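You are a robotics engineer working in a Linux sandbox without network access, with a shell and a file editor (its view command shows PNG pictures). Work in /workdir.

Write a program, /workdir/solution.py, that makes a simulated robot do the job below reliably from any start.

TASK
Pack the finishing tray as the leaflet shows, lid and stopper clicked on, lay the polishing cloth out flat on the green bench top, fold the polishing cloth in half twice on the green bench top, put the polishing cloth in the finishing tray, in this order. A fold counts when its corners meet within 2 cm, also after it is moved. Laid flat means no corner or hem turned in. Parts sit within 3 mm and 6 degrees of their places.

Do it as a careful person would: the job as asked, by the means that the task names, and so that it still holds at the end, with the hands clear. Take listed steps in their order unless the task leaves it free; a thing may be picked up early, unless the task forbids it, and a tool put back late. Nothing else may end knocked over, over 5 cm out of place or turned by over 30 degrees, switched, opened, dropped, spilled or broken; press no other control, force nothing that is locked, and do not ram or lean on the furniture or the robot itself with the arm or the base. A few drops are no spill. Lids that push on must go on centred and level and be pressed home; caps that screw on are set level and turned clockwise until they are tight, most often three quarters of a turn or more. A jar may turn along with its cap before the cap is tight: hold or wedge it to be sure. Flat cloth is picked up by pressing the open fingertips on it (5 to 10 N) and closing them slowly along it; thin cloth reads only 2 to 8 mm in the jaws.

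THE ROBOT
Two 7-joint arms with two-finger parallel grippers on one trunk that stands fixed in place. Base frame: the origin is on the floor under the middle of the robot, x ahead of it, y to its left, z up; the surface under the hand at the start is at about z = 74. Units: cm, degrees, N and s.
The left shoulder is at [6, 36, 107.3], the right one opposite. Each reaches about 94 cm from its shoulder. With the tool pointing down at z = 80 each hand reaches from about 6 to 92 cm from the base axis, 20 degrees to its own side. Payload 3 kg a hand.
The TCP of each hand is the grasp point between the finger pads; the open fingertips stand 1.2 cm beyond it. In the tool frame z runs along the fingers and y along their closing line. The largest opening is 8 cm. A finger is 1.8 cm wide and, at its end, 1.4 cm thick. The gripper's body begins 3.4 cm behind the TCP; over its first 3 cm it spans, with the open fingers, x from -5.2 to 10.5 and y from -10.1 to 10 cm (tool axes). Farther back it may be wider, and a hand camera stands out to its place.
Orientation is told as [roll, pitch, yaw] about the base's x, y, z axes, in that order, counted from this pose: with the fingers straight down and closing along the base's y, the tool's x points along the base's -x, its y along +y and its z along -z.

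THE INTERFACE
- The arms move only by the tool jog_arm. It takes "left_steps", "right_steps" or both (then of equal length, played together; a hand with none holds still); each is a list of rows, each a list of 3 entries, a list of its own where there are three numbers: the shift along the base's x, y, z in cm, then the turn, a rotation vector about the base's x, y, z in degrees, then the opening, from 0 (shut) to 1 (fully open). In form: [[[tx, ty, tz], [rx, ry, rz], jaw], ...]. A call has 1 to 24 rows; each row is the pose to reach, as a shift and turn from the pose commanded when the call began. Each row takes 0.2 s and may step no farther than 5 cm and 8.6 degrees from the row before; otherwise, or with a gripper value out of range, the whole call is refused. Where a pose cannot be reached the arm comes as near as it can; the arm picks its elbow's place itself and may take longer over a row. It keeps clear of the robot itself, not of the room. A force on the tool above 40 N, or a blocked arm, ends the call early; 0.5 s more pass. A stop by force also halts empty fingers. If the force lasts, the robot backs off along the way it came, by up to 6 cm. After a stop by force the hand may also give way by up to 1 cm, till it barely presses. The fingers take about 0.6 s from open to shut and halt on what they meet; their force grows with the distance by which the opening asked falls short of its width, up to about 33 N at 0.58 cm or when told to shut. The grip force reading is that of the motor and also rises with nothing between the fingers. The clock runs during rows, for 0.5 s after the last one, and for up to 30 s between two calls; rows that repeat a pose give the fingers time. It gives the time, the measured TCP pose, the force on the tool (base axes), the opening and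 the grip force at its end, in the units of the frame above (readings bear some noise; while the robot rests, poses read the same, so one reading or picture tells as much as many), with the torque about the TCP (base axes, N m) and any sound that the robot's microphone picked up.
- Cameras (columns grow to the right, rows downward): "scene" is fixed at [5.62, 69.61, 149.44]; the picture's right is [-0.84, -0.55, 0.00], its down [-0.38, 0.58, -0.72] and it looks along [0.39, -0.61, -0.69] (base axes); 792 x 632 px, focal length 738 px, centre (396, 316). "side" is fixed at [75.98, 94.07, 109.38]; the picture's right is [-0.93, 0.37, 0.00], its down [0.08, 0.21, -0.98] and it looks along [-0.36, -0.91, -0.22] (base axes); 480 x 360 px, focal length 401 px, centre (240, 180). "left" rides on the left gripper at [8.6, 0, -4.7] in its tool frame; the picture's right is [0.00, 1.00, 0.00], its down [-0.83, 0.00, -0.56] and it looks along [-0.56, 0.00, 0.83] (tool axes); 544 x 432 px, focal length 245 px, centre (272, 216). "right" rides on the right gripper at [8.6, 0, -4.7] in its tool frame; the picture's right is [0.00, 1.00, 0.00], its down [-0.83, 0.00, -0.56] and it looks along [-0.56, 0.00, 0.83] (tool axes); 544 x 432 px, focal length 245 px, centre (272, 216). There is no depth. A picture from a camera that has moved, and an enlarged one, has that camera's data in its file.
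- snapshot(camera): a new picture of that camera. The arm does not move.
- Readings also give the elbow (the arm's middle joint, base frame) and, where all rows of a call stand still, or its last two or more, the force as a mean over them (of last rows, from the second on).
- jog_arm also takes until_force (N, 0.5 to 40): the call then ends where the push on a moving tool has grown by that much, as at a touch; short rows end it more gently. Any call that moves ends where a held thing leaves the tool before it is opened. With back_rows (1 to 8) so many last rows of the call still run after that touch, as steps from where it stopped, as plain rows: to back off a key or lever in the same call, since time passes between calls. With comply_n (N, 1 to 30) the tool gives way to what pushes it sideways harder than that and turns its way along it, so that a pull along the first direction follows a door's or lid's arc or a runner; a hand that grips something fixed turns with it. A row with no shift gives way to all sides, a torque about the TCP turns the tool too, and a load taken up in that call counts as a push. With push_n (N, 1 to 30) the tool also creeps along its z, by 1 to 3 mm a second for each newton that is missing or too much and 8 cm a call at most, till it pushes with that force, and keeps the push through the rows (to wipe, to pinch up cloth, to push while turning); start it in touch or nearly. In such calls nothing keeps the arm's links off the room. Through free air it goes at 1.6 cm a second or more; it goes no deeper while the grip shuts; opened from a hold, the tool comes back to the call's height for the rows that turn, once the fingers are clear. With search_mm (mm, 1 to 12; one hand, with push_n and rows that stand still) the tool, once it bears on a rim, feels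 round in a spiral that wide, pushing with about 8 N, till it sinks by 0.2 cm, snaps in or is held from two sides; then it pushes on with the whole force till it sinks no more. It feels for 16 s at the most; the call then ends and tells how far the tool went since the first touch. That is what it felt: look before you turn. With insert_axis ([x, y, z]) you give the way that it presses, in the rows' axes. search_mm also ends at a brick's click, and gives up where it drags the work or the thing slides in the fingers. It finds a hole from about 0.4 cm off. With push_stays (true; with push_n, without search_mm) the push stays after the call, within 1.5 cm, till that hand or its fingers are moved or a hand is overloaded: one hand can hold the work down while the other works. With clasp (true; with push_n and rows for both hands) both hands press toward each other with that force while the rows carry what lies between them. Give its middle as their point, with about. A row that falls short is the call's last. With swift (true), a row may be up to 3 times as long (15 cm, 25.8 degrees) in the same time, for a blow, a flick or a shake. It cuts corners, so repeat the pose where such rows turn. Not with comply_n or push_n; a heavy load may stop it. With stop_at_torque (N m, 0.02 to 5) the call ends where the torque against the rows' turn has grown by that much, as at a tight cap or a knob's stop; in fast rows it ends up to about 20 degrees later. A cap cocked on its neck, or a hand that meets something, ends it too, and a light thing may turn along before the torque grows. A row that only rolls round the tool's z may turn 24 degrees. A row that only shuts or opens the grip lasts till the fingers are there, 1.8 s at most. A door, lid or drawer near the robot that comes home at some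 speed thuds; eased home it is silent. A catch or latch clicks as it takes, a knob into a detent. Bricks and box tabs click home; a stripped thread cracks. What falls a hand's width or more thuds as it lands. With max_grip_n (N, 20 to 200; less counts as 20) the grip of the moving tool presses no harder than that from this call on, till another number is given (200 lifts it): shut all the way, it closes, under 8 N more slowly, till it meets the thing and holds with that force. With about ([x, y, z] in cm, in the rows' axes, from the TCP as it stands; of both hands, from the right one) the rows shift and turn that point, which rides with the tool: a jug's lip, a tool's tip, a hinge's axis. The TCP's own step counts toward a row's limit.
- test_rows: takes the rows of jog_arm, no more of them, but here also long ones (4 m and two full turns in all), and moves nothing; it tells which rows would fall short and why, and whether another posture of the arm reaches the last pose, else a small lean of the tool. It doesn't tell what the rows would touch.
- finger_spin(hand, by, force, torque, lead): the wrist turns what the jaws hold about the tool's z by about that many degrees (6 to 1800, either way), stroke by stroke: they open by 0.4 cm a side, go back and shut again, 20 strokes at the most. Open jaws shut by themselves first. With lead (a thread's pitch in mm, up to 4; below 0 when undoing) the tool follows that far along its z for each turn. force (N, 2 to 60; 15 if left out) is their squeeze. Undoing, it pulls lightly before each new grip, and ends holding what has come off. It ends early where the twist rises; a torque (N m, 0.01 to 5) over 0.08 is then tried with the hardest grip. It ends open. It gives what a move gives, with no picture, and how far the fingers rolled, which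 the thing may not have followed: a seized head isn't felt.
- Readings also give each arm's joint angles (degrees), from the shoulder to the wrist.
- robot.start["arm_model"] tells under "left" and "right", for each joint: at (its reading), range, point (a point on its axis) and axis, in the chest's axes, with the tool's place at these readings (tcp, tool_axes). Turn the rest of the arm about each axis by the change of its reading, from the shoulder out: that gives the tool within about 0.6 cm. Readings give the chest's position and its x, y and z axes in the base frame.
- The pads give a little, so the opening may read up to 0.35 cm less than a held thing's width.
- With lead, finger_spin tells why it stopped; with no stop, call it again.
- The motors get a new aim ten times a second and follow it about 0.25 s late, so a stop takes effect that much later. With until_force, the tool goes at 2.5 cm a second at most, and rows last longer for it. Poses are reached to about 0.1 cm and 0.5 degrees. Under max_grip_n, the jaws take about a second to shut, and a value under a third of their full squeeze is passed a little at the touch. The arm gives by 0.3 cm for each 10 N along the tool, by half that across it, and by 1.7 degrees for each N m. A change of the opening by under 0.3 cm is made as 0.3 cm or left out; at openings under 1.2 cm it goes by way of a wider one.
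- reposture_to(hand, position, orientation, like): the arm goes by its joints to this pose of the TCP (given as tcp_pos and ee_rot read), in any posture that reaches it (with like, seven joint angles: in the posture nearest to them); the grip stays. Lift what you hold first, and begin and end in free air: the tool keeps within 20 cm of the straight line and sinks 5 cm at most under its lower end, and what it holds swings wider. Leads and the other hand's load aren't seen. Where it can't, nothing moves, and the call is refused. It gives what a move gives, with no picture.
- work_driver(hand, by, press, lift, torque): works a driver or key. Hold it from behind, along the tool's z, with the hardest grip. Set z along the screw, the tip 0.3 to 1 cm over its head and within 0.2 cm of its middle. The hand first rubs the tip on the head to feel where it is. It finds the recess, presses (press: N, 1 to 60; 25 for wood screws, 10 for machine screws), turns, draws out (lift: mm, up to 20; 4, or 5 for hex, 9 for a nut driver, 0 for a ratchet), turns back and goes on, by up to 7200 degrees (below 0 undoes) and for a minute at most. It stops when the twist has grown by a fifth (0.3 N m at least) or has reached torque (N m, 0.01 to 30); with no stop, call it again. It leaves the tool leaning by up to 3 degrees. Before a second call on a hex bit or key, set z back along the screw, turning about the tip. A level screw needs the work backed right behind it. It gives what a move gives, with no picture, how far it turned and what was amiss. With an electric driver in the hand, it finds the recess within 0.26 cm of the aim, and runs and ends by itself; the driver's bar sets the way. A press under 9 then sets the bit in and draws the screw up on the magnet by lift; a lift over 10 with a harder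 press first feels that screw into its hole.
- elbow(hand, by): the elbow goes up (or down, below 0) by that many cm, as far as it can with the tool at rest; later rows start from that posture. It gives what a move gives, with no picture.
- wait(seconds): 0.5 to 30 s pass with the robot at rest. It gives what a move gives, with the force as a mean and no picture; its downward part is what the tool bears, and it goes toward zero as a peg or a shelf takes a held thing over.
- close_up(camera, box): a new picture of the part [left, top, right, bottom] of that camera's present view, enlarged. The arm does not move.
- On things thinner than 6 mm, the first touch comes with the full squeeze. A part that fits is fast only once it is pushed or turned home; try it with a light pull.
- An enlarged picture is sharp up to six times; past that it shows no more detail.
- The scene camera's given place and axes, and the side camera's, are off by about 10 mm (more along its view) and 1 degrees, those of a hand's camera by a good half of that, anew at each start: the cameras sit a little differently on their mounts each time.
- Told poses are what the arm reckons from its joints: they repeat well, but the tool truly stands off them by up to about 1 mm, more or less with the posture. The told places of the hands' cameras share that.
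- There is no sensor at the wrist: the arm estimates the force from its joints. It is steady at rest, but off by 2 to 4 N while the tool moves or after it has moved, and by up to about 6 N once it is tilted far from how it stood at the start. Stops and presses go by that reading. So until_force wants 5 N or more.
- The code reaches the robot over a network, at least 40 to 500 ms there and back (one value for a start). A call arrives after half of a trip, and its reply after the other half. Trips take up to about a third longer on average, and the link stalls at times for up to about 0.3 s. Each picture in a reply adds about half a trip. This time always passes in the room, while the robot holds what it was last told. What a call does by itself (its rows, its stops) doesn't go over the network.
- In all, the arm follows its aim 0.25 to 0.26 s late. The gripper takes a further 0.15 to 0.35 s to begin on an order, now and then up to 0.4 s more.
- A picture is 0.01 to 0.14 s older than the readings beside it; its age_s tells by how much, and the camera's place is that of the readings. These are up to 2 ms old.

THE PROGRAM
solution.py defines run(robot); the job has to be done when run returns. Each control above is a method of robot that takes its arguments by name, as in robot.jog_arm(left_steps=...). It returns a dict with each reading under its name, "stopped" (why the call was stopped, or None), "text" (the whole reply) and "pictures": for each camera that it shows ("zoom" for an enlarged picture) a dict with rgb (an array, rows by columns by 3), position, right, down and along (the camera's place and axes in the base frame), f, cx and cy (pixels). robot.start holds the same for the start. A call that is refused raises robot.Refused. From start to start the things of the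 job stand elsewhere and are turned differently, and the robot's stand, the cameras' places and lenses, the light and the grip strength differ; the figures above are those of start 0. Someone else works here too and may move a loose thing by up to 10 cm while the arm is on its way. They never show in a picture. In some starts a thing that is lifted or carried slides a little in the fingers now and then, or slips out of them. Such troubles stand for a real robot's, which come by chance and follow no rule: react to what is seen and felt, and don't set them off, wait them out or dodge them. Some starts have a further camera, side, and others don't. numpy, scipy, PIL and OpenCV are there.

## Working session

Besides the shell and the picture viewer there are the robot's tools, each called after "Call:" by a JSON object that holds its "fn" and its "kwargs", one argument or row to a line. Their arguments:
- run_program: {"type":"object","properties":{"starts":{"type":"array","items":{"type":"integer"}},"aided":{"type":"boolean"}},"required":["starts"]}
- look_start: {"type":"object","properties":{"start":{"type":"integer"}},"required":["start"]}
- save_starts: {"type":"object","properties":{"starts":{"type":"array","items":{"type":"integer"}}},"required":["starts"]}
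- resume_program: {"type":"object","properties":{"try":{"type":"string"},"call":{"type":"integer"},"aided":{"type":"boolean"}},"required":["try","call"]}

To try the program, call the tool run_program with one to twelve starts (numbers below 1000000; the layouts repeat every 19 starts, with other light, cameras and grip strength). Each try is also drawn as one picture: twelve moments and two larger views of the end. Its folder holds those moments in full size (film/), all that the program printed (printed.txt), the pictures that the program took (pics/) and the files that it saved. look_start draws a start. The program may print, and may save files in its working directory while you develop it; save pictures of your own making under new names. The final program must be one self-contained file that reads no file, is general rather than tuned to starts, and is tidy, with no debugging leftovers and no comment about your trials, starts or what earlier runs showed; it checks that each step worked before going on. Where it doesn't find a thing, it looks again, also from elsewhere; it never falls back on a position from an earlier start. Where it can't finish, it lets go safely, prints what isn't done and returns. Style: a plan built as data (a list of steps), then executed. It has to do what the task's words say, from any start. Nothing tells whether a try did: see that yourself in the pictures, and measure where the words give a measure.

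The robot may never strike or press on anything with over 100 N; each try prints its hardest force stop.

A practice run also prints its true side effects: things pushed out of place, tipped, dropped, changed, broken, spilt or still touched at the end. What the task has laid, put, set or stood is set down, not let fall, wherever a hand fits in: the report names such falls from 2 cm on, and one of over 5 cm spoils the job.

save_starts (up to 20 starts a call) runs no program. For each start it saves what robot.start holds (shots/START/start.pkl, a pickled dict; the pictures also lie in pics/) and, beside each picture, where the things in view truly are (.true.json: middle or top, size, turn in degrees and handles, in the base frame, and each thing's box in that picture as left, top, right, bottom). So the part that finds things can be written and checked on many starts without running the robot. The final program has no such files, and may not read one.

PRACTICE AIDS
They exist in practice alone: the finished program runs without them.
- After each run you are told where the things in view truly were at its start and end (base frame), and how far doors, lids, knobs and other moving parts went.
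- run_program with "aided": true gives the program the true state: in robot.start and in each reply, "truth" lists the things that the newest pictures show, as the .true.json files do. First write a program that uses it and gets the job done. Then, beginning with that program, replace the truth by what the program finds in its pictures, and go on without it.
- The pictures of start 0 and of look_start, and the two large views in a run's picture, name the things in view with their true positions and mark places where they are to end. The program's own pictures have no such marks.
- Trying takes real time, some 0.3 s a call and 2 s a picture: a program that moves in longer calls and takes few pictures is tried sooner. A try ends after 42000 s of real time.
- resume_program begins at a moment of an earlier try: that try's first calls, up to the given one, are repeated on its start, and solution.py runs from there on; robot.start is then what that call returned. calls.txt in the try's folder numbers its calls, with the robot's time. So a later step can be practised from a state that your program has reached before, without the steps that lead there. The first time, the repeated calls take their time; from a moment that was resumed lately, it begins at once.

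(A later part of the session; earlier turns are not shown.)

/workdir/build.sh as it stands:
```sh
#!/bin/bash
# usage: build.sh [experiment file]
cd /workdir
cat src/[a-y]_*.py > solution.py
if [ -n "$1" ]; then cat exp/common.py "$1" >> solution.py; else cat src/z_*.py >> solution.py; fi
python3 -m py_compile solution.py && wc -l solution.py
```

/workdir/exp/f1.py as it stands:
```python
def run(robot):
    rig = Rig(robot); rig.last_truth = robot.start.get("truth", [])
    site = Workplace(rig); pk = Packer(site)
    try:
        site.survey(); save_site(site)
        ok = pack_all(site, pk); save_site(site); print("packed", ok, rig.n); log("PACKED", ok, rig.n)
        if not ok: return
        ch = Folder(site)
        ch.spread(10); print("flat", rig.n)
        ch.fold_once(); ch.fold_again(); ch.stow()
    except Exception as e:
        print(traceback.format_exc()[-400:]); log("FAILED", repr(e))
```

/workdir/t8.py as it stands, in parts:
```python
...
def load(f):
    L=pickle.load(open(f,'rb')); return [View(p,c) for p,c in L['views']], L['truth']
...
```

```bash
cd /workdir && cat src/g_sheet.py src/i_fold.py
```

```text
# ---------------------------------------------------------------- the cloth's shape

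CLOTH_SIDE = 33.3
SPACING = 0.25
LOW = 0.65


def smoothed(image, sigma):
    return cv2.GaussianBlur(image, (0, 0), sigma)


def cloth_pixels(view):
    """Masks of the cloth, with its deep folds and sheen, and of all that is cloth or bench."""
    masks, brush = colours(view), np.ones((7, 7), np.uint8)
    cloth = masks["yellow"] | (cv2.morphologyEx(masks["yellow"].astype(np.uint8), cv2.MORPH_CLOSE, brush) > 0) & ~masks["green"]
    either = cv2.morphologyEx((cloth | masks["green"]).astype(np.uint8), cv2.MORPH_CLOSE, brush)
    return cloth.astype(np.float32), (cv2.erode(either, brush) * clear_of_fingers(view)).astype(np.float32)


def relief(views, usable, grid):
    """The height over the bench at which the views agree best on the mottle, for each cell."""
    greys = [np.log(view.rgb[..., :2].astype(np.float32).mean(-1) + 8) for view in views]
    heights, scores = np.arange(-0.5, 4.0, 0.1), []
    for height in heights:
        points, details = grid.points(BENCH_Z + height), []
        for view, grey, mask in zip(views, greys, usable):
            layers = view.sample(np.dstack([grey * mask, mask]), points)
            fine, coarse = smoothed(layers, 1.0), smoothed(layers, 4.0)
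            detail = (fine[..., 0] / (fine[..., 1] + 1e-4) - coarse[..., 0] / (coarse[..., 1] + 1e-4)) * layers[..., 1]
            details.append(detail / np.sqrt(smoothed(detail ** 2, 5.0) + 1e-5))
        scores.append(smoothed(sum(details) ** 2 - sum(detail ** 2 for detail in details), 5.0))
    return heights[np.argmax(scores, 0)]


@dataclass
class Hem:
    """A straight stretch of the edge that lies flat on the bench; the cloth is on its left."""
    ends: np.ndarray
    corners: tuple

    @property
    def length(self):
        return np.linalg.norm(self.ends[1] - self.ends[0])


class Outline:
    """The cloth's edge on the bench, anticlockwise from above, and its height, from several views."""

    def __init__(self, views, site):
        grid = Grid(site.bench[0] - 3, site.bench[1], 0.125)
        points = grid.points(BENCH_Z + 0.1)
        cloth, usable = zip(*map(cloth_pixels, views))
        seen = np.array([view.sample(clear_of_fingers(view).astype(np.float32), points) > 0.99 for view in views])
        hits = np.array([view.sample(mask, points) > 0.5 for view, mask in zip(views, cloth)]) & seen
        common = ndimage.binary_opening((hits == seen).all(0) & seen.any(0), np.ones((3, 3)))
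        labels, _ = ndimage.label(common)
        sizes = np.bincount(labels[site.open_bench(points) & common], minlength=1)
        if sizes.max() * grid.cell ** 2 < 60:
            raise Trouble("the cloth is not in sight")
        mask = ndimage.binary_fill_holes(labels == sizes.argmax())
        self.area = mask.sum() * grid.cell ** 2
        self.centre = grid.world(np.argwhere(mask).mean(0))
        loop = max(cv2.findContours(mask.astype(np.uint8), cv2.RETR_EXTERNAL, cv2.CHAIN_APPROX_NONE)[0], key=len)
        loop = ndimage.gaussian_filter1d(grid.world(loop[:, 0, ::-1]), 1.5, 0, mode="wrap")
        loop = loop if cv2.contourArea(loop.astype(np.float32), True) > 0 else loop[::-1]
        loop = np.vstack([loop, loop[:1]])
        run = np.r_[0, np.cumsum(np.linalg.norm(np.diff(loop, axis=0), axis=1))]
        self.edge = np.column_stack([np.interp(np.arange(0, run[-1], SPACING), run, loop[:, k]) for k in (0, 1)])

        self.grid = Grid(self.edge.min(0) - 5, self.edge.max(0) + 5, 0.15)
        cells = self.grid.points(BENCH_Z)
        depth = (ndimage.distance_transform_edt(mask) - ndimage.distance_transform_edt(~mask)) * grid.cell
        self.depths = ndimage.map_coordinates(depth, np.moveaxis(grid.cells(cells), -1, 0), order=1, mode="nearest")
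        self.heights = relief(views, usable, self.grid)
        self.heights -= np.median(self.heights[(self.depths < -2.5) & site.open_bench(cells, 2.0)])
        inward = across(self.ahead(0.5) - self.ahead(-0.5))
        self.raised = np.maximum(self.height(self.edge + 0.2 * inward), self.height(self.edge + 1.2 * inward) - 0.2)
        self.raised[~site.open_bench(self.edge, -0.3)] = 2 * LOW

    def read(self, layer, xy):
        return ndimage.map_coordinates(layer, np.moveaxis(self.grid.cells(xy), -1, 0), order=1, mode="nearest")

    def height(self, xy):
        return self.read(self.heights, xy)

    def depth(self, xy):
        """How far inside the edge these points lie."""
        return self.read(self.depths, xy)

    def ahead(self, cm):
        return np.roll(self.edge, -int(round(cm / SPACING)), 0)

    def angles(self, near=0.75, far=3.5):
        """The inner angle at each point of the edge, in degrees."""
        onward, back = self.ahead(far) - self.ahead(near), self.ahead(-far) - self.ahead(-near)
        return (bearing(back.T) - bearing(onward.T)) % 360

    def tips(self, widest):
        """Indices of the edge's convex points."""
        sharp = self.angles(0.0, 2.0)
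        return np.flatnonzero((sharp == ndimage.minimum_filter1d(sharp, 21, mode="wrap")) & (sharp < widest))

    def corners(self):
        """Points that look like the cloth's own corners, as {index: likeness from 0 to 1}."""
        angles = self.angles()
        raised = ndimage.uniform_filter1d(self.raised, 25, mode="wrap")
        return {i: np.exp(-0.5 * ((angles[i] - 88) / 17) ** 2) / (1 + (raised[i] / LOW) ** 4) for i in self.tips(125.0)}

    def hems(self):
        """The hems that show, longest first."""
        count, corners = len(self.edge), self.corners()
        loop, lifted = np.vstack([self.edge] * 2), np.tile(self.raised > LOW, 2)
        runs = []
        for first in np.flatnonzero(~lifted[:count]):
            points = loop[first:first + int(1.1 * CLOTH_SIDE / SPACING)] - loop[first]
            chords = points / (np.linalg.norm(points, axis=1, keepdims=True) + 1e-9)
            steps = np.arange(len(points))
            bow = np.abs(np.tril(across(chords) @ points.T)).max(1)
            share = np.cumsum(lifted[first + steps]) / (steps + 1)
            fits = (bow < 0.45 + 0.03 * steps * SPACING) & (share < 0.25) & ~lifted[first + steps]
            runs.append((first, first + steps[fits].max()))
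        hems, taken = [], np.zeros(count, bool)
        for run in sorted(runs, key=lambda run: -np.linalg.norm(loop[run[1]] - loop[run[0]])):
            covered = np.arange(*run) % count
            if len(covered) * SPACING > 6 and taken[covered].mean() < 0.3:
                taken[covered] = True
                near = [max(corners, key=lambda i: corners[i] * (np.linalg.norm(loop[i] - loop[end]) < 2.5), default=None)
                        for end in run]
                sharp = [i is not None and np.linalg.norm(loop[i] - loop[end]) < 2.5 and corners[i] > 0.4
                         for i, end in zip(near, run)]
                hems.append(Hem(loop[[i if ok else end for i, end, ok in zip(near, run, sharp)]], tuple(sharp)))
        return hems

    def quad(self):
        """The four points of the edge that enclose the most: near right, far right, far left, near left."""
        picks = [int(np.argmax(self.edge @ heading(a))) for a in (225, 315, 45, 135)]
        for k in list(range(4)) * 3:
            before, after = self.edge[picks[k - 1]], self.edge[picks[(k + 1) % 4]]
            picks[k] = int(np.argmax(self.edge @ across(before - after)))
        first = int(np.argmax((self.edge[picks] - self.centre) @ heading(225)))
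        return self.edge[np.roll(picks, -first)]

    def rim(self, start, way):
        """Where the edge crosses the ray from this point inside."""
        offsets = self.edge - start
        return self.edge[np.argmin(np.abs(offsets @ across(way)) + 100 * (offsets @ way < 0))]

    def misfit(self, length, width):
        """How far the worst of the four corners is from that of a rectangle, long from near to far."""
        quad = self.quad()
        quad -= quad.mean(0)
        ideal = np.array([[-1, -1], [1, -1], [1, 1], [-1, 1]]) * [length / 2, width / 2]
        spin = np.degrees(np.arctan2(np.sum(across(ideal) * quad), np.sum(ideal * quad)))
        return np.linalg.norm(quad - ideal @ turn(UP, spin)[:2, :2].T, axis=1).max()

    def is_flat(self):
        return self.area > 0.965 * CLOTH_SIDE ** 2 and self.misfit(CLOTH_SIDE, CLOTH_SIDE) < 0.9

    def is_open(self):
        """Whether all four corners lie out, though there may be slack between them."""
        angles = self.angles()
        sharp = self.edge[[i for i in self.tips(125.0) if abs(angles[i] - 88) < 20]]
        return (self.area > 0.85 * CLOTH_SIDE ** 2
                and all(np.linalg.norm(sharp - corner, axis=1).min(initial=9) < 1.0 for corner in self.quad()))


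# ---------------------------------------------------------------- folding the cloth

CREASE_INSIDE = 1.3
DRAG = 27.0


class Folder(ClothHands):
    """Folds the flat cloth along lifted creases and draws it into the tray."""

    def crease(self, outline, ends, way, landing, opening, pitch):
        """Pinch a ridge between the left and the right hand's end, lift it, and lay both halves down behind it."""
        rig, line, poses = self.rig, unit(ends[0] - ends[1]), {}
        for h in HANDS:
            axes = tool(bearing(-SIDE[h] * line), pitch)
            spot = outline.rim(np.mean(ends, 0), SIDE[h] * line) - CREASE_INSIDE * SIDE[h] * line
            poses[h] = (at(spot, BENCH_Z + 0.1 + tip_height(axes)), axes)
        if not self.pinch({h: Pinch(0.0, *pose) for h, pose in poses.items()}, opening):
            self.release()
            raise Trouble("the crease could not be pinched up")
        centre, spin = (poses["left"][0] + poses["right"][0]) / 2, turn(UP, wrap(bearing(way) + 90 - bearing(line), 180))
        hang = CLOTH_SIDE / 2 - opening / 2

        def path(profile, jaw=None):
            legs = {h: [at(landing - back * way, position[2] + height) + spin @ at(position - centre, 0)
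                        for back, height in profile] for h, (position, _) in poses.items()}
            pole = at(across(way), 0)
            return {h: [(p, turn(pole, self.lean(h, p, spin @ poses[h][1], pole)) @ spin @ poses[h][1], jaw) for p in legs[h]]
                    for h in HANDS}

        rig.follow({h: [(poses[h][0] + UP * (hang - 2), None, None)] + path([(DRAG, hang + 2)])[h] for h in HANDS}, step=2.0)
        rig.call("wait", seconds=1.0)
        rel(rig, "hang", picture=True)
        rig.follow(path([(DRAG - 2, hang + 0.5), (DRAG - 12, hang - 3.5), (DRAG - 18, hang / 2 - 1), (2, 1.2), (0, 0.6)]), step=1.6)
        rel(rig, "end")
        rig.follow(path([(-1.2, 0.6)] * 3, 2.6 / FULL_OPEN), step=0.4)
        rig.follow(path([(-1.2, 9)]), step=1.5)
        self.where = landing - 7 * way

    def fold_once(self, opening=4.3):
        outline = self.outline
        corners, bay = outline.quad(), self.site.tray.point(CLOTH_BAY)
        self.crease(outline, [corners[[2, 3]].mean(0), corners[[0, 1]].mean(0)], np.array([1.0, 0.0]),
                    np.array([bay[0] + 6.5, self.middle[1]]), opening, 0.0)
        return self.look("fold1")

    def fold_again(self, opening=5.6):
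        outline = self.outline
        corners, bay = outline.quad(), self.site.tray.point(CLOTH_BAY)
        self.crease(outline, [corners[[1, 2]].mean(0), corners[[0, 3]].mean(0)], np.array([0.0, -1.0]),
                    np.array([bay[0], self.middle[1] - 12]), opening, -15.0)
        return self.look("fold2")

    def stow(self, inside=1.5, z=0.9, w=7.0):
        outline = self.outline
        rig, site, way = self.rig, self.site, np.array([0.0, -1.0])
        site.park("left")
        bay = site.tray.point(CLOTH_BAY, BAY_FLOOR + TIP)
        grip = at(outline.rim(outline.centre, way) - inside * way, BENCH_Z + TIP + z)
        site.travel("right", grip + UP * 5, tool(), w / FULL_OPEN)
        rig.move("right", grip, step=1.0)
        rig.follow({"right": [(None, None, j) for j in list(np.linspace(w / 8, 0, 10)[1:]) + [0, 0]]})
        rel(rig, "shut %.2f" % rig.width("right"))
        rig.follow({"right": [(grip + [0, -2, 1], None, None), (bay + [0, 16, 4.5], None, None), (bay + [0, 6, 4.0], None, None)]}, step=1.5)
        rig.follow({"right": [(bay + [0, -4, 2.5], None, None), (bay + [0, -6.5, 1.0], None, None)]}, step=1.5)
        self.release(["right"], opening=3.0)
        rig.move("right", bay + [3, 0, 20], tool(0, 20), 1.0)
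        keep(rig, rig.close_look("right", bay, 13), "in")
        rel(rig, "in", "right")
```

```bash
cd /workdir && cat src/h_cloth.py; cat lg.sh last.sh sheet.py
```

```text
# ---------------------------------------------------------------- handling the cloth

PINCH_OPENING = 4.2
PINCH_FORCE = 8.0
HANG_Z = 117.0


@dataclass
class Pinch:
    """A pose for the open fingertips on the cloth, and how far inside the hem that is."""
    cost: float
    position: np.ndarray
    axes: np.ndarray
    inside: float = 0.0


@dataclass
class Lift:
    """Pinches for both hands on one hem; once that is swung square, the hands lay it away (1) or toward (-1) the robot."""
    cost: float
    pinches: dict
    spin: float
    way: int
    whole: bool


def finger_drop(axes, opening):
    """How far the TCP stands above the lower of the opened fingers."""
    return tip_height(axes) + (opening / 2 + 1.4) * abs(axes[2, 1])


class ClothHands:
    """Looking at the cloth, pinching it up and laying it down."""

    def __init__(self, site):
        self.site, self.rig = site, site.rig
        self.where = self.outline = None

    @property
    def front(self):
        return self.site.bench[0][0]

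    @property
    def back(self):
        return self.site.leaflet[:, 0].min()

    @property
    def middle(self):
        return np.array([(self.front + self.back) / 2, max(0.0, self.site.tray.foot[1] + 38)])

    def look(self, tag=""):
        """Measure the cloth from four pictures."""
        site = self.site
        if self.where is None:
            self.where = site.heap[:, :2].mean(0) if len(site.heap) else self.middle
            site.heap = np.zeros((0, 3))
        x, y = min(self.where[0], 56.0), float(np.clip(self.where[1], -8, 14))
        views = [view for back, z, pitch in ((0, 119, 21), (18, 117, -2)) for view in site.views_from(
            {h: eye_pose([max(x - back, 22), y + 18 * SIDE[h], z], 0, pitch) for h in HANDS})]
        self.outline = Outline(views, site)
        self.where = self.outline.centre
        note(self.rig, views, self.outline, tag)
        return self.outline

    def poses_at(self, hand, xy, yaws, opening):
        """The ways in which the hand can set its fingertips down here with one of these yaws."""
        obstacles, found = self.site.obstacles(), []
        obstacles = obstacles[np.linalg.norm(obstacles[:, :2] - xy, axis=1) < 35]
        for yaw in yaws:
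            for pitch in (0, 15, -15, 30):
                axes = tool(yaw, pitch)
                position = at(xy, BENCH_Z + 0.1 + tip_height(axes))
                if reachable(hand, position, axes) and (not len(obstacles) or clearance(obstacles, position, axes, opening) > 0.8):
                    found.append(Pinch(abs(pitch) / 20 + abs(twist(hand, position, axes) + 10) / 150, position, axes))
        return found

    def pinches(self, hand, target, inward):
        """Pinches near this point of the edge that have both fingertips on the cloth, best first."""
        outline, found = self.outline, []
        offsets = Grid((0, -8), (8, 8), 0.2).points(0)[..., :2].reshape(-1, 2)
        centres = target + offsets @ [inward, across(inward)]
        spans = np.array([[x, side * y] for x in (-0.9, 0.9) for y in (0.8, PINCH_OPENING / 2 + 1.7) for side in (1, -1)])
        for yaw in bearing(inward) + np.arange(-67.5, 91, 22.5):
            prints = centres[:, None] + spans @ [heading(yaw), heading(yaw + 90)]
            cost = (np.abs(offsets) @ [0.7, 0.35] + 1.2 * np.maximum(outline.height(prints).max(1) - LOW, 0)
                    + 100 * (outline.depth(prints).min(1) < 0.15))
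            best = int(np.argmin(cost))
            if cost[best] < 100:
                found += [Pinch(pose.cost + cost[best], pose.position, pose.axes, offsets[best, 0])
                          for pose in self.poses_at(hand, centres[best], (yaw, yaw + 180), PINCH_OPENING)]
        return sorted(found, key=lambda pinch: pinch.cost)

    def lean(self, hand, position, axes, line=LEFTWARD):
        """The least angle by which the tool must lean about this line for the arm's reach and the leaflet's sake."""
        backdrop = self.site.backdrop()
        return next((a for a in (0, 8, -8, 16, -16, 24, -24, 32, -32, 40, -40)
                     if stretch(hand, position, turn(line, a) @ axes) > NEAREST + 1.0
                     and clearance(backdrop, position, turn(line, a) @ axes, PINCH_OPENING) > 0.8), 45)

    def lay_end(self, way):
        """The x at which the held hem comes down."""
        return max(self.back - 4.5, self.front + 33.5) if way > 0 else max(self.back - 35.5, self.front + 2.5)

    def lifts(self, hem):
        """The best way to lift this hem for each way of sharing its ends between the hands."""
        inward = across(unit(hem.ends[1] - hem.ends[0]))
        whole = hem.length > CLOTH_SIDE - 4
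        for way, ends in ((-1, hem.ends), (1, hem.ends[::-1])):
            spin = wrap(90 - bearing(ends[0] - ends[1]))
            if abs(spin) > 115:
                continue
            options = {}
            for h, end in zip(HANDS, ends):
                landing = np.array([self.lay_end(way), self.middle[1] + SIDE[h] * (hem.length / 2 - 3), BENCH_Z + 2])
                options[h] = []
                for pinch in self.pinches(h, end, inward):
                    yaw = yaw_of(h, pinch.axes) + spin
                    if -185 < SIDE[h] * yaw < 50 and len(options[h]) < 24:
                        pinch.cost += abs(self.lean(h, landing, tool(yaw))) / 16
                        options[h].append(pinch)
            pairs = sorted(((a, b) for a in options["left"] for b in options["right"]), key=lambda p: p[0].cost + p[1].cost)
            for a, b in pairs:
                if clearance(hand_points(a.position, a.axes), b.position, b.axes, PINCH_OPENING) > 1.8:
                    cost = a.cost + b.cost - 0.6 * hem.length - sum(hem.corners) + abs(spin) / 90 + 0.7 * ((way > 0) != whole)
                    yield Lift(cost, {"left": a, "right": b}, spin, way, whole)
                    break

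    def touch(self, pinches, opening):
        """Set the fingertips down on the cloth; whether they got to their places."""
        rig, jaw, legs = self.rig, opening / FULL_OPEN, {}
        mark(rig, pinches)
        for h, pinch in pinches.items():
            wide = at(pinch.position[:2] + [-3, 6 * SIDE[h] * (len(pinches) - 1)], 101.0)
            legs[h] = [((rig.pos(h) + wide) / 2, between(h, rig.axes(h), pinch.axes, 0.5), jaw), (wide, pinch.axes, jaw),
                       (at(pinch.position, 85.0), pinch.axes, jaw)]
        rig.follow(legs)
        rig.raise_elbows()
        rig.follow({h: [(pinch.position + UP * 1.5, pinch.axes, None)] for h, pinch in pinches.items()}, step=1.5)
        for h, pinch in pinches.items():
            if np.linalg.norm((rig.pos(h) - pinch.position)[:2]) > 1.0:
                return False
            rig.move(h, pinch.position - UP * 0.5, pinch.axes, step=0.25, until_force=6.0)
        return True

    def pinch(self, pinches, opening=PINCH_OPENING):
        """Press the open fingertips on the cloth and close them along it; whether every hand holds it."""
        rig = self.rig
        if not self.touch(pinches, opening):
            return False
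        for _ in range(3):
            shares = np.r_[1, 1, 1, 1, np.linspace(1, 0, 15)[1:], 0, 0]
            closing = {h: [(None, None, share * rig.width(h) / FULL_OPEN * (rig.width(h) > 0.7)) for share in shares]
                       for h in pinches}
            if not rig.follow(closing, push_n=PINCH_FORCE)["stopped"] or max(map(rig.width, pinches)) < 0.7:
                break
        rig.follow({h: [(rig.pos(h) + UP * 3, None, 0.0)] for h in pinches}, step=1.5)
        rel(rig, "pinched %s" % [rig.width(h) for h in pinches])
        return all(self.holds(h) for h in pinches)

    def holds(self, hand):
        return 0.08 < self.rig.width(hand) < 1.8

    def release(self, hands=HANDS, opening=PINCH_OPENING):
        """Open the hands just over the bench, and lift them."""
        rig, jaw = self.rig, opening / FULL_OPEN
        low = {h: at(rig.pos(h), max(rig.pos(h)[2], BENCH_Z + 0.6 + finger_drop(rig.axes(h), opening))) for h in hands}
        rig.follow({h: [(low[h], None, jaw / 2), (None, None, jaw), (None, None, jaw), (None, None, jaw),
                        (low[h] + UP * 8, None, None)] for h in hands}, step=2.0)

    def trail(self):
        """Lift the cloth by a corner or tip and draw it far along the bench, so that its lowest corner trails."""
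        rig, site, outline = self.rig, self.site, self.outline
        corners, angles = outline.corners(), outline.angles()
        for index in sorted(outline.tips(170.0), key=lambda i: angles[i] - 200 * corners.get(i, 0)):
            inward = unit(unit(outline.ahead(3.0)[index] - outline.edge[index]) + unit(outline.ahead(-3.0)[index] - outline.edge[index]))
            options = self.pinches("left", outline.edge[index], inward)
            if options:
                break
        else:
            raise Trouble("no edge of the cloth is within reach")
        site.park("right")
        if not self.pinch({"left": options[0]}):
            return self.release(["left"])
        x = float(np.clip(self.back - 18, 39, 52))
        end = np.array([x, min(site.bench[1][1] - 6, 40.0), BENCH_Z + 2.5])
        start, axes = np.array([x, max(site.tray.foot[1] + 20, end[1] - 58), 119.0]), tool(-90, -35)
        while stretch("left", start, axes) > FARTHEST - 2:
            start[1] += 1.0
        here = rig.pos("left")
        rig.follow({"left": [(at((here + [x, here[1], 0]) / 2, 100), None, None),
                             (np.array([x, min(here[1], 15), 121]), between("left", rig.axes("left"), tool(-90), 0.5), None),
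                             (start, axes, None), (start + [0, 12, -7], None, None),
                             (end + [0, -8, 2], tool(-90), None), (end, None, None)]}, step=3.5)
        self.release(["left"])
        self.where = end[:2] - [0, 22]

    def hang(self, lift):
        """Lift the hem, swing it square and pull it taut; the distance between the hands."""
        rig = self.rig
        held = {h: rig.pos(h) for h in HANDS}
        centre, gap = (held["left"] + held["right"]) / 2, np.linalg.norm(held["left"] - held["right"])
        top = at(self.middle, HANG_Z)
        rig.follow({h: [(at((centre + top) / 2 + turn(UP, lift.spin / 2) @ (held[h] - centre), 100),
                         turn(UP, lift.spin / 2) @ rig.axes(h), None),
                        (top + [0, SIDE[h] * gap / 2, 0], turn(UP, lift.spin) @ rig.axes(h), None)] for h in HANDS}, step=2.5)
        rig.raise_elbows()
        while gap < CLOTH_SIDE and all(map(self.holds, HANDS)):
            taut = rig.follow({h: [(rig.pos(h) + [0, 2.5 * SIDE[h], 0], None, None)] for h in HANDS},
                              step=0.2, until_force=5.0)["stopped"]
            gap = np.linalg.norm(rig.pos("left") - rig.pos("right"))
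            if taut:
                break
        rel(rig, "hang gap %.1f" % gap, picture=True)
        return gap - 0.9

    def lay(self, lift, gap):
        """Lower the hanging cloth while drawing it along, so that it comes down from its lower hem on."""
        rig, way, end = self.rig, lift.way, self.lay_end(lift.way)
        length = CLOTH_SIDE - 0.5 - np.mean([pinch.inside for pinch in lift.pinches.values()])
        start = max(self.front - 4, 16.0) if way > 0 else self.back - 1
        profile = [(start - way, HANG_Z - BENCH_Z - TIP), (start, length + 1), (start + 3 * way, length - 3),
                   (start + 10 * way, length - 9), (start + 20 * way, length - 17.5), (end - 7 * way, 6.5), (end - 2 * way, 2.5)]
        paths = {h: [] for h in HANDS}
        for h in HANDS:
            upright = tool(yaw_of(h, rig.axes(h))) if gap > 22 else rig.axes(h)
            for x, height in profile + [(end, 0.7)]:
                position = np.array([x, self.middle[1] + SIDE[h] * gap / 2, BENCH_Z + TIP + height])
                axes = turn(LEFTWARD, self.lean(h, position, upright)) @ upright
                paths[h].append((position + UP * (finger_drop(axes, 0.3) - TIP), axes, None))
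        rig.follow({h: paths[h][:1] for h in HANDS}, step=2.5)
        rig.call("wait", seconds=1.0)
        rig.follow({h: paths[h][1:-1] for h in HANDS}, step=2.5)
        self.where = self.middle
        if not (lift.whole and all(abs(rig.axes(h)[1, 1]) > 0.9 and self.holds(h) for h in HANDS)):
            rig.follow({h: paths[h][-1:] for h in HANDS}, step=1.0)
            return self.release()
        rig.follow({h: [(paths[h][-1][0] - [way, 2 * SIDE[h], 0], paths[h][-1][1], None), paths[h][-1]] for h in HANDS}, step=0.7)
        for h in HANDS:
            rig.move(h, rig.pos(h) - UP * 1.2, step=0.25, until_force=5.0)
        widths = [*np.linspace(0, PINCH_OPENING + 0.4, 7), PINCH_OPENING + 0.4]
        rig.follow({h: [(rig.pos(h) + [0, SIDE[h] * 0.4 * w, -0.1], None, w / FULL_OPEN) for w in widths] for h in HANDS})
        rig.follow({h: [(rig.pos(h) + UP * 8, None, PINCH_OPENING / FULL_OPEN)] for h in HANDS}, step=1.5)

    def smooth(self):
        """Press a fingertip on each corner of the slackest hem and draw them out; whether that could be done."""
        rig, quad = self.rig, self.outline.quad()
        sides = np.linalg.norm(np.roll(quad, -1, 0) - quad, axis=1)
        first = 1 if sides[1] < sides[3] + 0.5 else 3
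        corners, fixed = quad[[first, (first + 1) % 4]], quad[[first - 1, (first + 2) % 4]]
        along = unit(fixed[1] - fixed[0])
        inward = across(along)
        goals = fixed.mean(0) - inward * (CLOTH_SIDE + 0.4) + np.outer([-1, 1], along) * (CLOTH_SIDE / 2 + 0.4)
        pinches, shifts = {}, {}
        for h, k in zip(HANDS, np.argsort(-corners[:, 1])):
            spot = corners[k] + 1.3 * inward + 1.5 * (1 - 2 * k) * along
            options = self.poses_at(h, spot, (bearing(inward), bearing(-inward)), 0.0)
            if not options:
                return False
            pinches[h], shifts[h] = min(options, key=lambda pinch: pinch.cost), goals[k] - corners[k]
        if not self.touch(pinches, 0.0):
            return False
        low = {h: at(pinches[h].position, rig.pos(h)[2] - 0.12) for h in HANDS}
        rig.follow({h: [(low[h], pinches[h].axes, None), (low[h] + at(shifts[h], 0), None, None)] for h in HANDS}, step=0.4)
        rig.follow({h: [(rig.pos(h) + UP * 6, None, None)] for h in HANDS}, step=1.5)
        return True

    def spread(self, rounds=14):
        """Work the cloth open, each time lifting it by the longest hem that shows, until it lies flat."""
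        move, widest, stalled, smoothings = "", 0.0, 0, 0
        for _ in range(rounds):
            outline = self.look(move)
            if outline.is_flat():
                return
            if outline.is_open() and smoothings < 2 and self.smooth():
                move = "smooth"
                smoothings += 1
                continue
            stalled = 0 if outline.area > min(1.04 * widest, 0.8 * CLOTH_SIDE ** 2) else stalled + 1
            widest, smoothings = max(widest, outline.area), 0
            lifts = [lift for hem in outline.hems()[:3] if hem.length > 12.5 for lift in self.lifts(hem)]
            lift = min(lifts, key=lambda lift: lift.cost, default=None)
            if lift is None or stalled > 2:
                move = "trail"
                widest = 0.0
                self.trail()
            elif self.pinch(lift.pinches):
                move = "away" if lift.way > 0 else "toward"
                self.lay(lift, self.hang(lift))
            else:
                move = "miss"
                self.release()
        if not self.look(move).is_flat():
            raise Trouble("the cloth does not lie flat")
#!/bin/bash
# usage: lg.sh run  -> short log
grep -E "CLOTH|^[a-z]|reach|held|stops" /workdir/runs/$1/log.txt | grep -v elbow | cut -c1-${2:-220}
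#!/bin/bash
# usage: last.sh COLS WIDTH [all] -> short log and sheet of the newest run
r=$(ls /workdir/runs | tail -1); echo $r
if [ -n "$3" ]; then cut -c1-230 /workdir/runs/$r/log.txt; else /workdir/lg.sh $r; fi
cd /workdir; python3 sheet.py $1 $2 $r
from dev import *
n=int(sys.argv[1]); w=int(sys.argv[2])
fs=[f for a in sys.argv[3:] for f in sorted(glob.glob(a if '.png' in a else f'runs/{a}/shot_*.png'))]
ims=[cv2.imread(f)[:,:,::-1] for f in fs]
save('a',tile([cv2.resize(i,(w,int(w*i.shape[0]/i.shape[1])),interpolation=cv2.INTER_AREA) for i in ims],n))
```

```bash
cd /workdir && ls shots | head -30; python3 - <<'E'
import json,glob
for f in sorted(glob.glob('/workdir/shots/0/pics/*scene*.true.json')+glob.glob('/workdir/shots/0/*scene*.true.json')):
    d=json.load(open(f))
    for t in (d if isinstance(d,list) else d.get('things',d)):
        print({k:v for k,v in t.items() if k in('name','centre','top','size')})
E
tail -c 900 solution.py
```

```text
0
1
10
11
12
13
14
15
16
17
18
2
3
4
5
6
7
8
9
{'name': 'wax tin', 'centre': [37.1, 35.8, 76.0], 'size': [5.2, 5.2, 4.0]}
{'name': 'teak oil bottle', 'centre': [62.5, 32.5, 78.1], 'size': [3.7, 3.7, 8.2]}
{'name': 'cork rubbing block', 'centre': [49.5, 9.6, 75.8], 'size': [4.0, 5.6, 3.6]}
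{'name': 'wax tin lid', 'centre': [39.0, 20.8, 74.6], 'size': [5.8, 5.8, 1.3]}
{'name': 'bottle stopper', 'centre': [46.8, 15.8, 75.2], 'size': [2.4, 2.4, 2.4]}
{'name': 'polishing cloth', 'centre': [69.9, 19.3, 75.8]}
{'name': 'green bench top', 'top': [58.5, -10.0, 74.0], 'size': [97.6, 60.0]}
{'name': 'finishing tray', 'top': [43.5, -43.0, 74.6], 'size': [21.4, 21.4]}
{'name': 'leaflet', 'centre': [74.0, -16.7, 87.3], 'size': [42.0, 19.3, 26.5]}
{'name': 'finishing tray', 'centre': [47.0, -43.0, 75.4], 'size': [23.0, 30.0, 2.8]}
 e)
                try: pk.put_aside()
                except Trouble as e2: log("TROUBLE2", e2)
        else: return False
    return True
def run(robot):
    rig = Rig(robot)
    rig.follow({"left": [(np.array([38., 20, 100]), tool(), .5), (np.array([38., 20, 77]), tool(), .5)], "right": [(np.array([42., -8, 100]), tool(), .5), (np.array([42., -8, 77]), tool(), .5)]})
    for h in HANDS: rig.move(h, rig.pos(h) - UP * 3, step=0.25, until_force=6.0)
    shares = np.r_[1, 1, 1, 1, np.linspace(1, 0, 15)[1:], 0, 0]
    r = rig.follow({h: [(None, None, .5 * s) for s in shares] for h in HANDS}, push_n=8.0); print(r["text"][:900])
    still = [[[0, 0, 0], [0, 0, 0], 0]] * 8
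    for f in (18, 30):
        r = rig.call("jog_arm", right_steps=still, push_n=f); print(r["right_wrist_force"], r["right_tcp_pos"], r["stopped"])
    rig.follow({h: [(rig.pos(h) + UP * 10, None, None)] for h in HANDS})
```

```bash
cd /workdir && sed -i 's/38\., 20/36., 8/g; s/42\., -8/42., -17/g' exp/g1.py && ./build.sh exp/g1.py
```

```text
1921 solution.py
```

Call:
{"fn": "run_program", "kwargs": {
  "starts": [0],
  "aided": true
}}

```text
start 0: the program ran to its end; ended at 17 s after 7 calls; force stops 1, the hardest at 40 N; side effects: none; picture: runs/039_start0/film.png
truly, at the start (base frame, cm): wax tin middle [37.1, 35.8, 76.0], turned -122.0 degrees; teak oil bottle middle [62.5, 32.5, 78.1], turned 125.0 degrees; cork rubbing block middle [49.5, 9.6, 75.8], turned -16.0 degrees; wax tin lid middle [39.0, 20.8, 74.6], turned 173.0 degrees; bottle stopper middle [46.8, 15.8, 75.2], turned 102.0 degrees; polishing cloth middle [69.9, 19.3, 75.8], its own corners [[64.9, 27.5, 74.2], [57.7, 20.6, 74.1], [79.7, 15.6, 74.1], [72.0, 25.3, 74.1]], 27% lying open; green bench top top [58.5, -10.0, 74.0], turned -90.0 degrees; finishing tray top [43.5, -43.0, 74.6], turned -90.0 degrees; leaflet middle [74.0, -16.7, 87.3], turned -91.0 degrees; finishing tray middle [47.0, -43.0, 75.4], turned -90.0 degrees
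truly, at the end (base frame, cm): wax tin middle [37.1, 35.8, 76.0], turned -122.0 degrees; teak oil bottle middle [62.5, 32.5, 78.1], turned 125.0 degrees; cork rubbing block middle [49.5, 9.6, 75.8], turned -16.0 degrees; wax tin lid middle [39.0, 20.8, 74.6], turned 173.0 degrees; bottle stopper middle [46.8, 15.8, 75.2], turned 102.0 degrees; polishing cloth middle [69.9, 19.3, 75.8], its own corners [[64.9, 27.5, 74.2], [57.7, 20.6, 74.1], [79.7, 15.6, 74.1], [72.0, 25.3, 74.1]], 27% lying open; green bench top top [58.5, -10.0, 74.0], turned -90.0 degrees; finishing tray top [43.5, -43.0, 74.6], turned -90.0 degrees; finishing tray middle [47.0, -43.0, 75.4], turned -90.0 degrees; leaflet middle [74.0, -16.7, 87.3], turned -91.0 degrees
time_s: 10.9
left_tcp_pos: [35.97, 7.99, 75.23]
left_ee_rot: [0.0, 0.0, 0.1]
left_wrist_force: [-0.5, 0.8, 0.0]
left_mean force: [-1.99, 1.92, 8.3]
left_torque: [0.03, 0.09, 0.16]
left_grip_width: 2.04
left_grasp_force: 0.1
left_joint angles: [26.4, 23.8, 10.2, 149.5, -30.1, 8.2, 65.8]
left_elbow: [23.39, 25.69, 132.91]
right_tcp_pos: [41.94, -16.98, 75.21]
right_ee_rot: [0.0, 0.1, -0.1]
right_wrist_force: [-0.8, -1.2, 1.1]
right_mean force: [-0.66, -1.31, 7.7]
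right_torque: [0.23, -0.03, -0.1]
right_grip_width: 2.0
right_grasp_force: 0.0
right_joint angles: [22.8, 22.7, 2.9, 151.3, -9.9, 6.2, 35.4]
right_elbow: [24.1, -27.99, 133.31]
left joints allow a turn about the tool's z of: [300.0, -120.0]
right joints allow a turn about the tool's z of: [140.0, -290.0]
chest position: [0.02, -0.02, 107.32]
chest axes: [[1.0, 0.0, 0.0], [0.0, 1.0, 0.0], [0.0, 0.0, 1.0]]
stops so far: 1, the harde
[-5.1, -3.8, 18.1] [41.94, -16.98, 75.2] None
[-7.9, -5.5, 29.3] [41.94, -16.98, 75.2] None
```

```bash
cd /workdir && cat runs/039_start0/log.txt; cat runs/039_start0/calls.txt | cut -c1-200
```

```text
#1  t=3 (2s) l [35.96, 8.05, 76.97] [0, 0, 0] w3.96 F[-0.6, 0.1, 0.7] e5 r [41.98, -17.05, 76.97] [0, 0, 0] w4.00 F[-0.6, -1.4, 0.0] e1  
#2  t=6 (1s) l [35.99, 7.97, 75.24] [0, 0, 0] w3.96 F[-1.1, 1.3, 1.9] e4 stopped in row 9 (left hand): TOUCH was asked; the commanded pose now lies  
#3  t=8 (2s) r [42.01, -17.03, 75.24] [0, 0, 0] w4.00 F[1.5, -1.0, 1.4] e1 stopped in row 9 (right hand): TOUCH was asked; the commanded pose now lies 
#4  t=11 (2s) l [35.97, 7.99, 75.23] [0, 0, 0] w2.04 F[-0.5, 0.8, 0.0] e4 r [41.94, -16.98, 75.21] [0, 0, 0] w2.00 F[-0.8, -1.2, 1.1] e1 stopped in row 11 (left hand): the force on the tool passed its limit at 40 
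#5  t=14 (2s) r [41.94, -16.98, 75.2] [0, 0, 0] w0.00 F[-5.1, -3.8, 18.1] e1  
#6  t=16 (1s) r [41.94, -16.98, 75.2] [0, 0, 0] w0.00 F[-7.9, -5.5, 29.3] e1  
#7  t=17 (1s) l [35.97, 7.97, 85.16] [0, 0, 0] w0.00 F[0.4, -0.1, -0.3] e1 r [41.99, -17.03, 84.1] [0, 0, 0] w0.00 F[0.9, -0.1, -1.8] e1  
1 3.1 s jog_arm
2 5.6 s jog_arm
3 8.0 s jog_arm
4 10.9 s jog_arm
5 13.5 s jog_arm
6 15.7 s jog_arm
7 16.8 s jog_arm
```

```bash
cd /workdir && ./build.sh exp/f1.py
```

```text
1923 solution.py
```

Call:
{"fn": "run_program", "kwargs": {
  "starts": [0,7],
  "aided": true
}}

```text
start 0: the program ran to its end; ended at 347 s after 200 calls; force stops 0; side effects: none; picture: runs/040_start0/film.png
truly, at the start (base frame, cm): wax tin middle [37.1, 35.8, 76.0], turned -122.0 degrees; teak oil bottle middle [62.5, 32.5, 78.1], turned 125.0 degrees; cork rubbing block middle [49.5, 9.6, 75.8], turned -16.0 degrees; wax tin lid middle [39.0, 20.8, 74.6], turned 173.0 degrees; bottle stopper middle [46.8, 15.8, 75.2], turned 102.0 degrees; polishing cloth middle [69.9, 19.3, 75.8], its own corners [[64.9, 27.5, 74.2], [57.7, 20.6, 74.1], [79.7, 15.6, 74.1], [72.0, 25.3, 74.1]], 27% lying open; green bench top top [58.5, -10.0, 74.0], turned -90.0 degrees; finishing tray top [43.5, -43.0, 74.6], turned -90.0 degrees; leaflet middle [74.0, -16.7, 87.3], turned -91.0 degrees; finishing tray middle [47.0, -43.0, 75.4], turned -90.0 degrees
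truly, at the end (base frame, cm): wax tin middle [57.9, -35.9, 77.2], turned 168.0 degrees; teak oil bottle middle [47.6, -6.0, 78.1], turned -25.0 degrees; cork rubbing block middle [49.5, 9.6, 75.8], turned -16.0 degrees; wax tin lid middle [57.9, -35.9, 79.0], turned 152.0 degrees; bottle stopper middle [46.8, 15.8, 75.2], turned 102.0 degrees; polishing cloth middle [69.9, 19.3, 75.8], its own corners [[64.9, 27.5, 74.2], [57.7, 20.6, 74.1], [79.7, 15.6, 74.1], [72.0, 25.3, 74.1]], 27% lying open; green bench top top [58.5, -10.0, 74.0], turned -90.0 degrees; finishing tray top [43.3, -43.1, 74.6], turned -91.0 degrees; leaflet middle [74.0, -16.7, 87.3], turned -91.0 degrees; finishing tray middle [46.8, -43.2, 75.4], turned -91.0 degrees
the teak oil bottle does not go into its place
the teak oil bottle does not go into its place
the teak oil bottle does not go into its place
the teak oil bottle does not go into its place
packed False 200

start 7: the program ran to its end; ended at 528 s after 307 calls; force stops 0; side effects: none; picture: runs/040_start7/film.png
truly, at the start (base frame, cm): wax tin middle [29.3, -3.5, 76.0], turned -31.0 degrees; teak oil bottle middle [46.2, 30.6, 78.1], turned -26.0 degrees; cork rubbing block middle [35.7, 16.3, 75.8], turned -70.0 degrees; wax tin lid middle [26.8, 17.4, 74.6], turned 5.0 degrees; bottle stopper middle [38.8, -3.5, 75.2], turned 30.0 degrees; polishing cloth middle [60.0, 20.0, 75.9], its own corners [[54.3, 25.5, 74.1], [48.6, 17.0, 74.4], [67.7, 13.7, 74.1], [64.4, 28.4, 74.1]], 25% lying open; green bench top top [48.5, -10.0, 74.0], turned -90.0 degrees; finishing tray top [33.5, -43.0, 74.6], turned -90.0 degrees; leaflet middle [66.1, -18.1, 87.3], turned -93.0 degrees; finishing tray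 middle [37.0, -43.0, 75.4], turned -90.0 degrees
truly, at the end (base frame, cm): wax tin middle [48.2, -35.3, 77.2], turned -69.0 degrees; teak oil bottle middle [46.5, -43.5, 78.6], turned -84.0 degrees; cork rubbing block middle [35.7, 16.3, 75.8], turned -70.0 degrees; wax tin lid middle [48.2, -35.3, 79.0], turned 4.0 degrees; bottle stopper middle [38.8, -3.5, 75.2], turned 30.0 degrees; polishing cloth middle [60.0, 20.0, 75.9], its own corners [[54.3, 25.5, 74.1], [48.6, 17.0, 74.4], [67.7, 13.7, 74.1], [64.4, 28.4, 74.1]], 25% lying open; green bench top top [48.5, -10.0, 74.0], turned -90.0 degrees; finishing tray top [33.5, -43.0, 74.6], turned -90.0 degrees; finishing tray middle [37.0, -43.0, 75.4], turned -90.0 degrees; leaflet middle [66.1, -18.1, 87.3], turned -93.0 degrees; double groove rail middle [46.0, -75.5, 75.1], turned 0.0 degrees; double groove rail middle [39.0, -75.5, 75.1], turned 0.0 degrees; single groove rail middle [32.0, -75.5, 75.1], turned 0.0 degrees; leaflet middle [67.4, -83.0, 87.3], turned -90.0 degrees
the teak oil bottle does not sit in its place
the teak oil bottle does not sit in its place
the teak oil bottle does not sit in its place
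the teak oil bottle does not sit in its place
packed False 307
```

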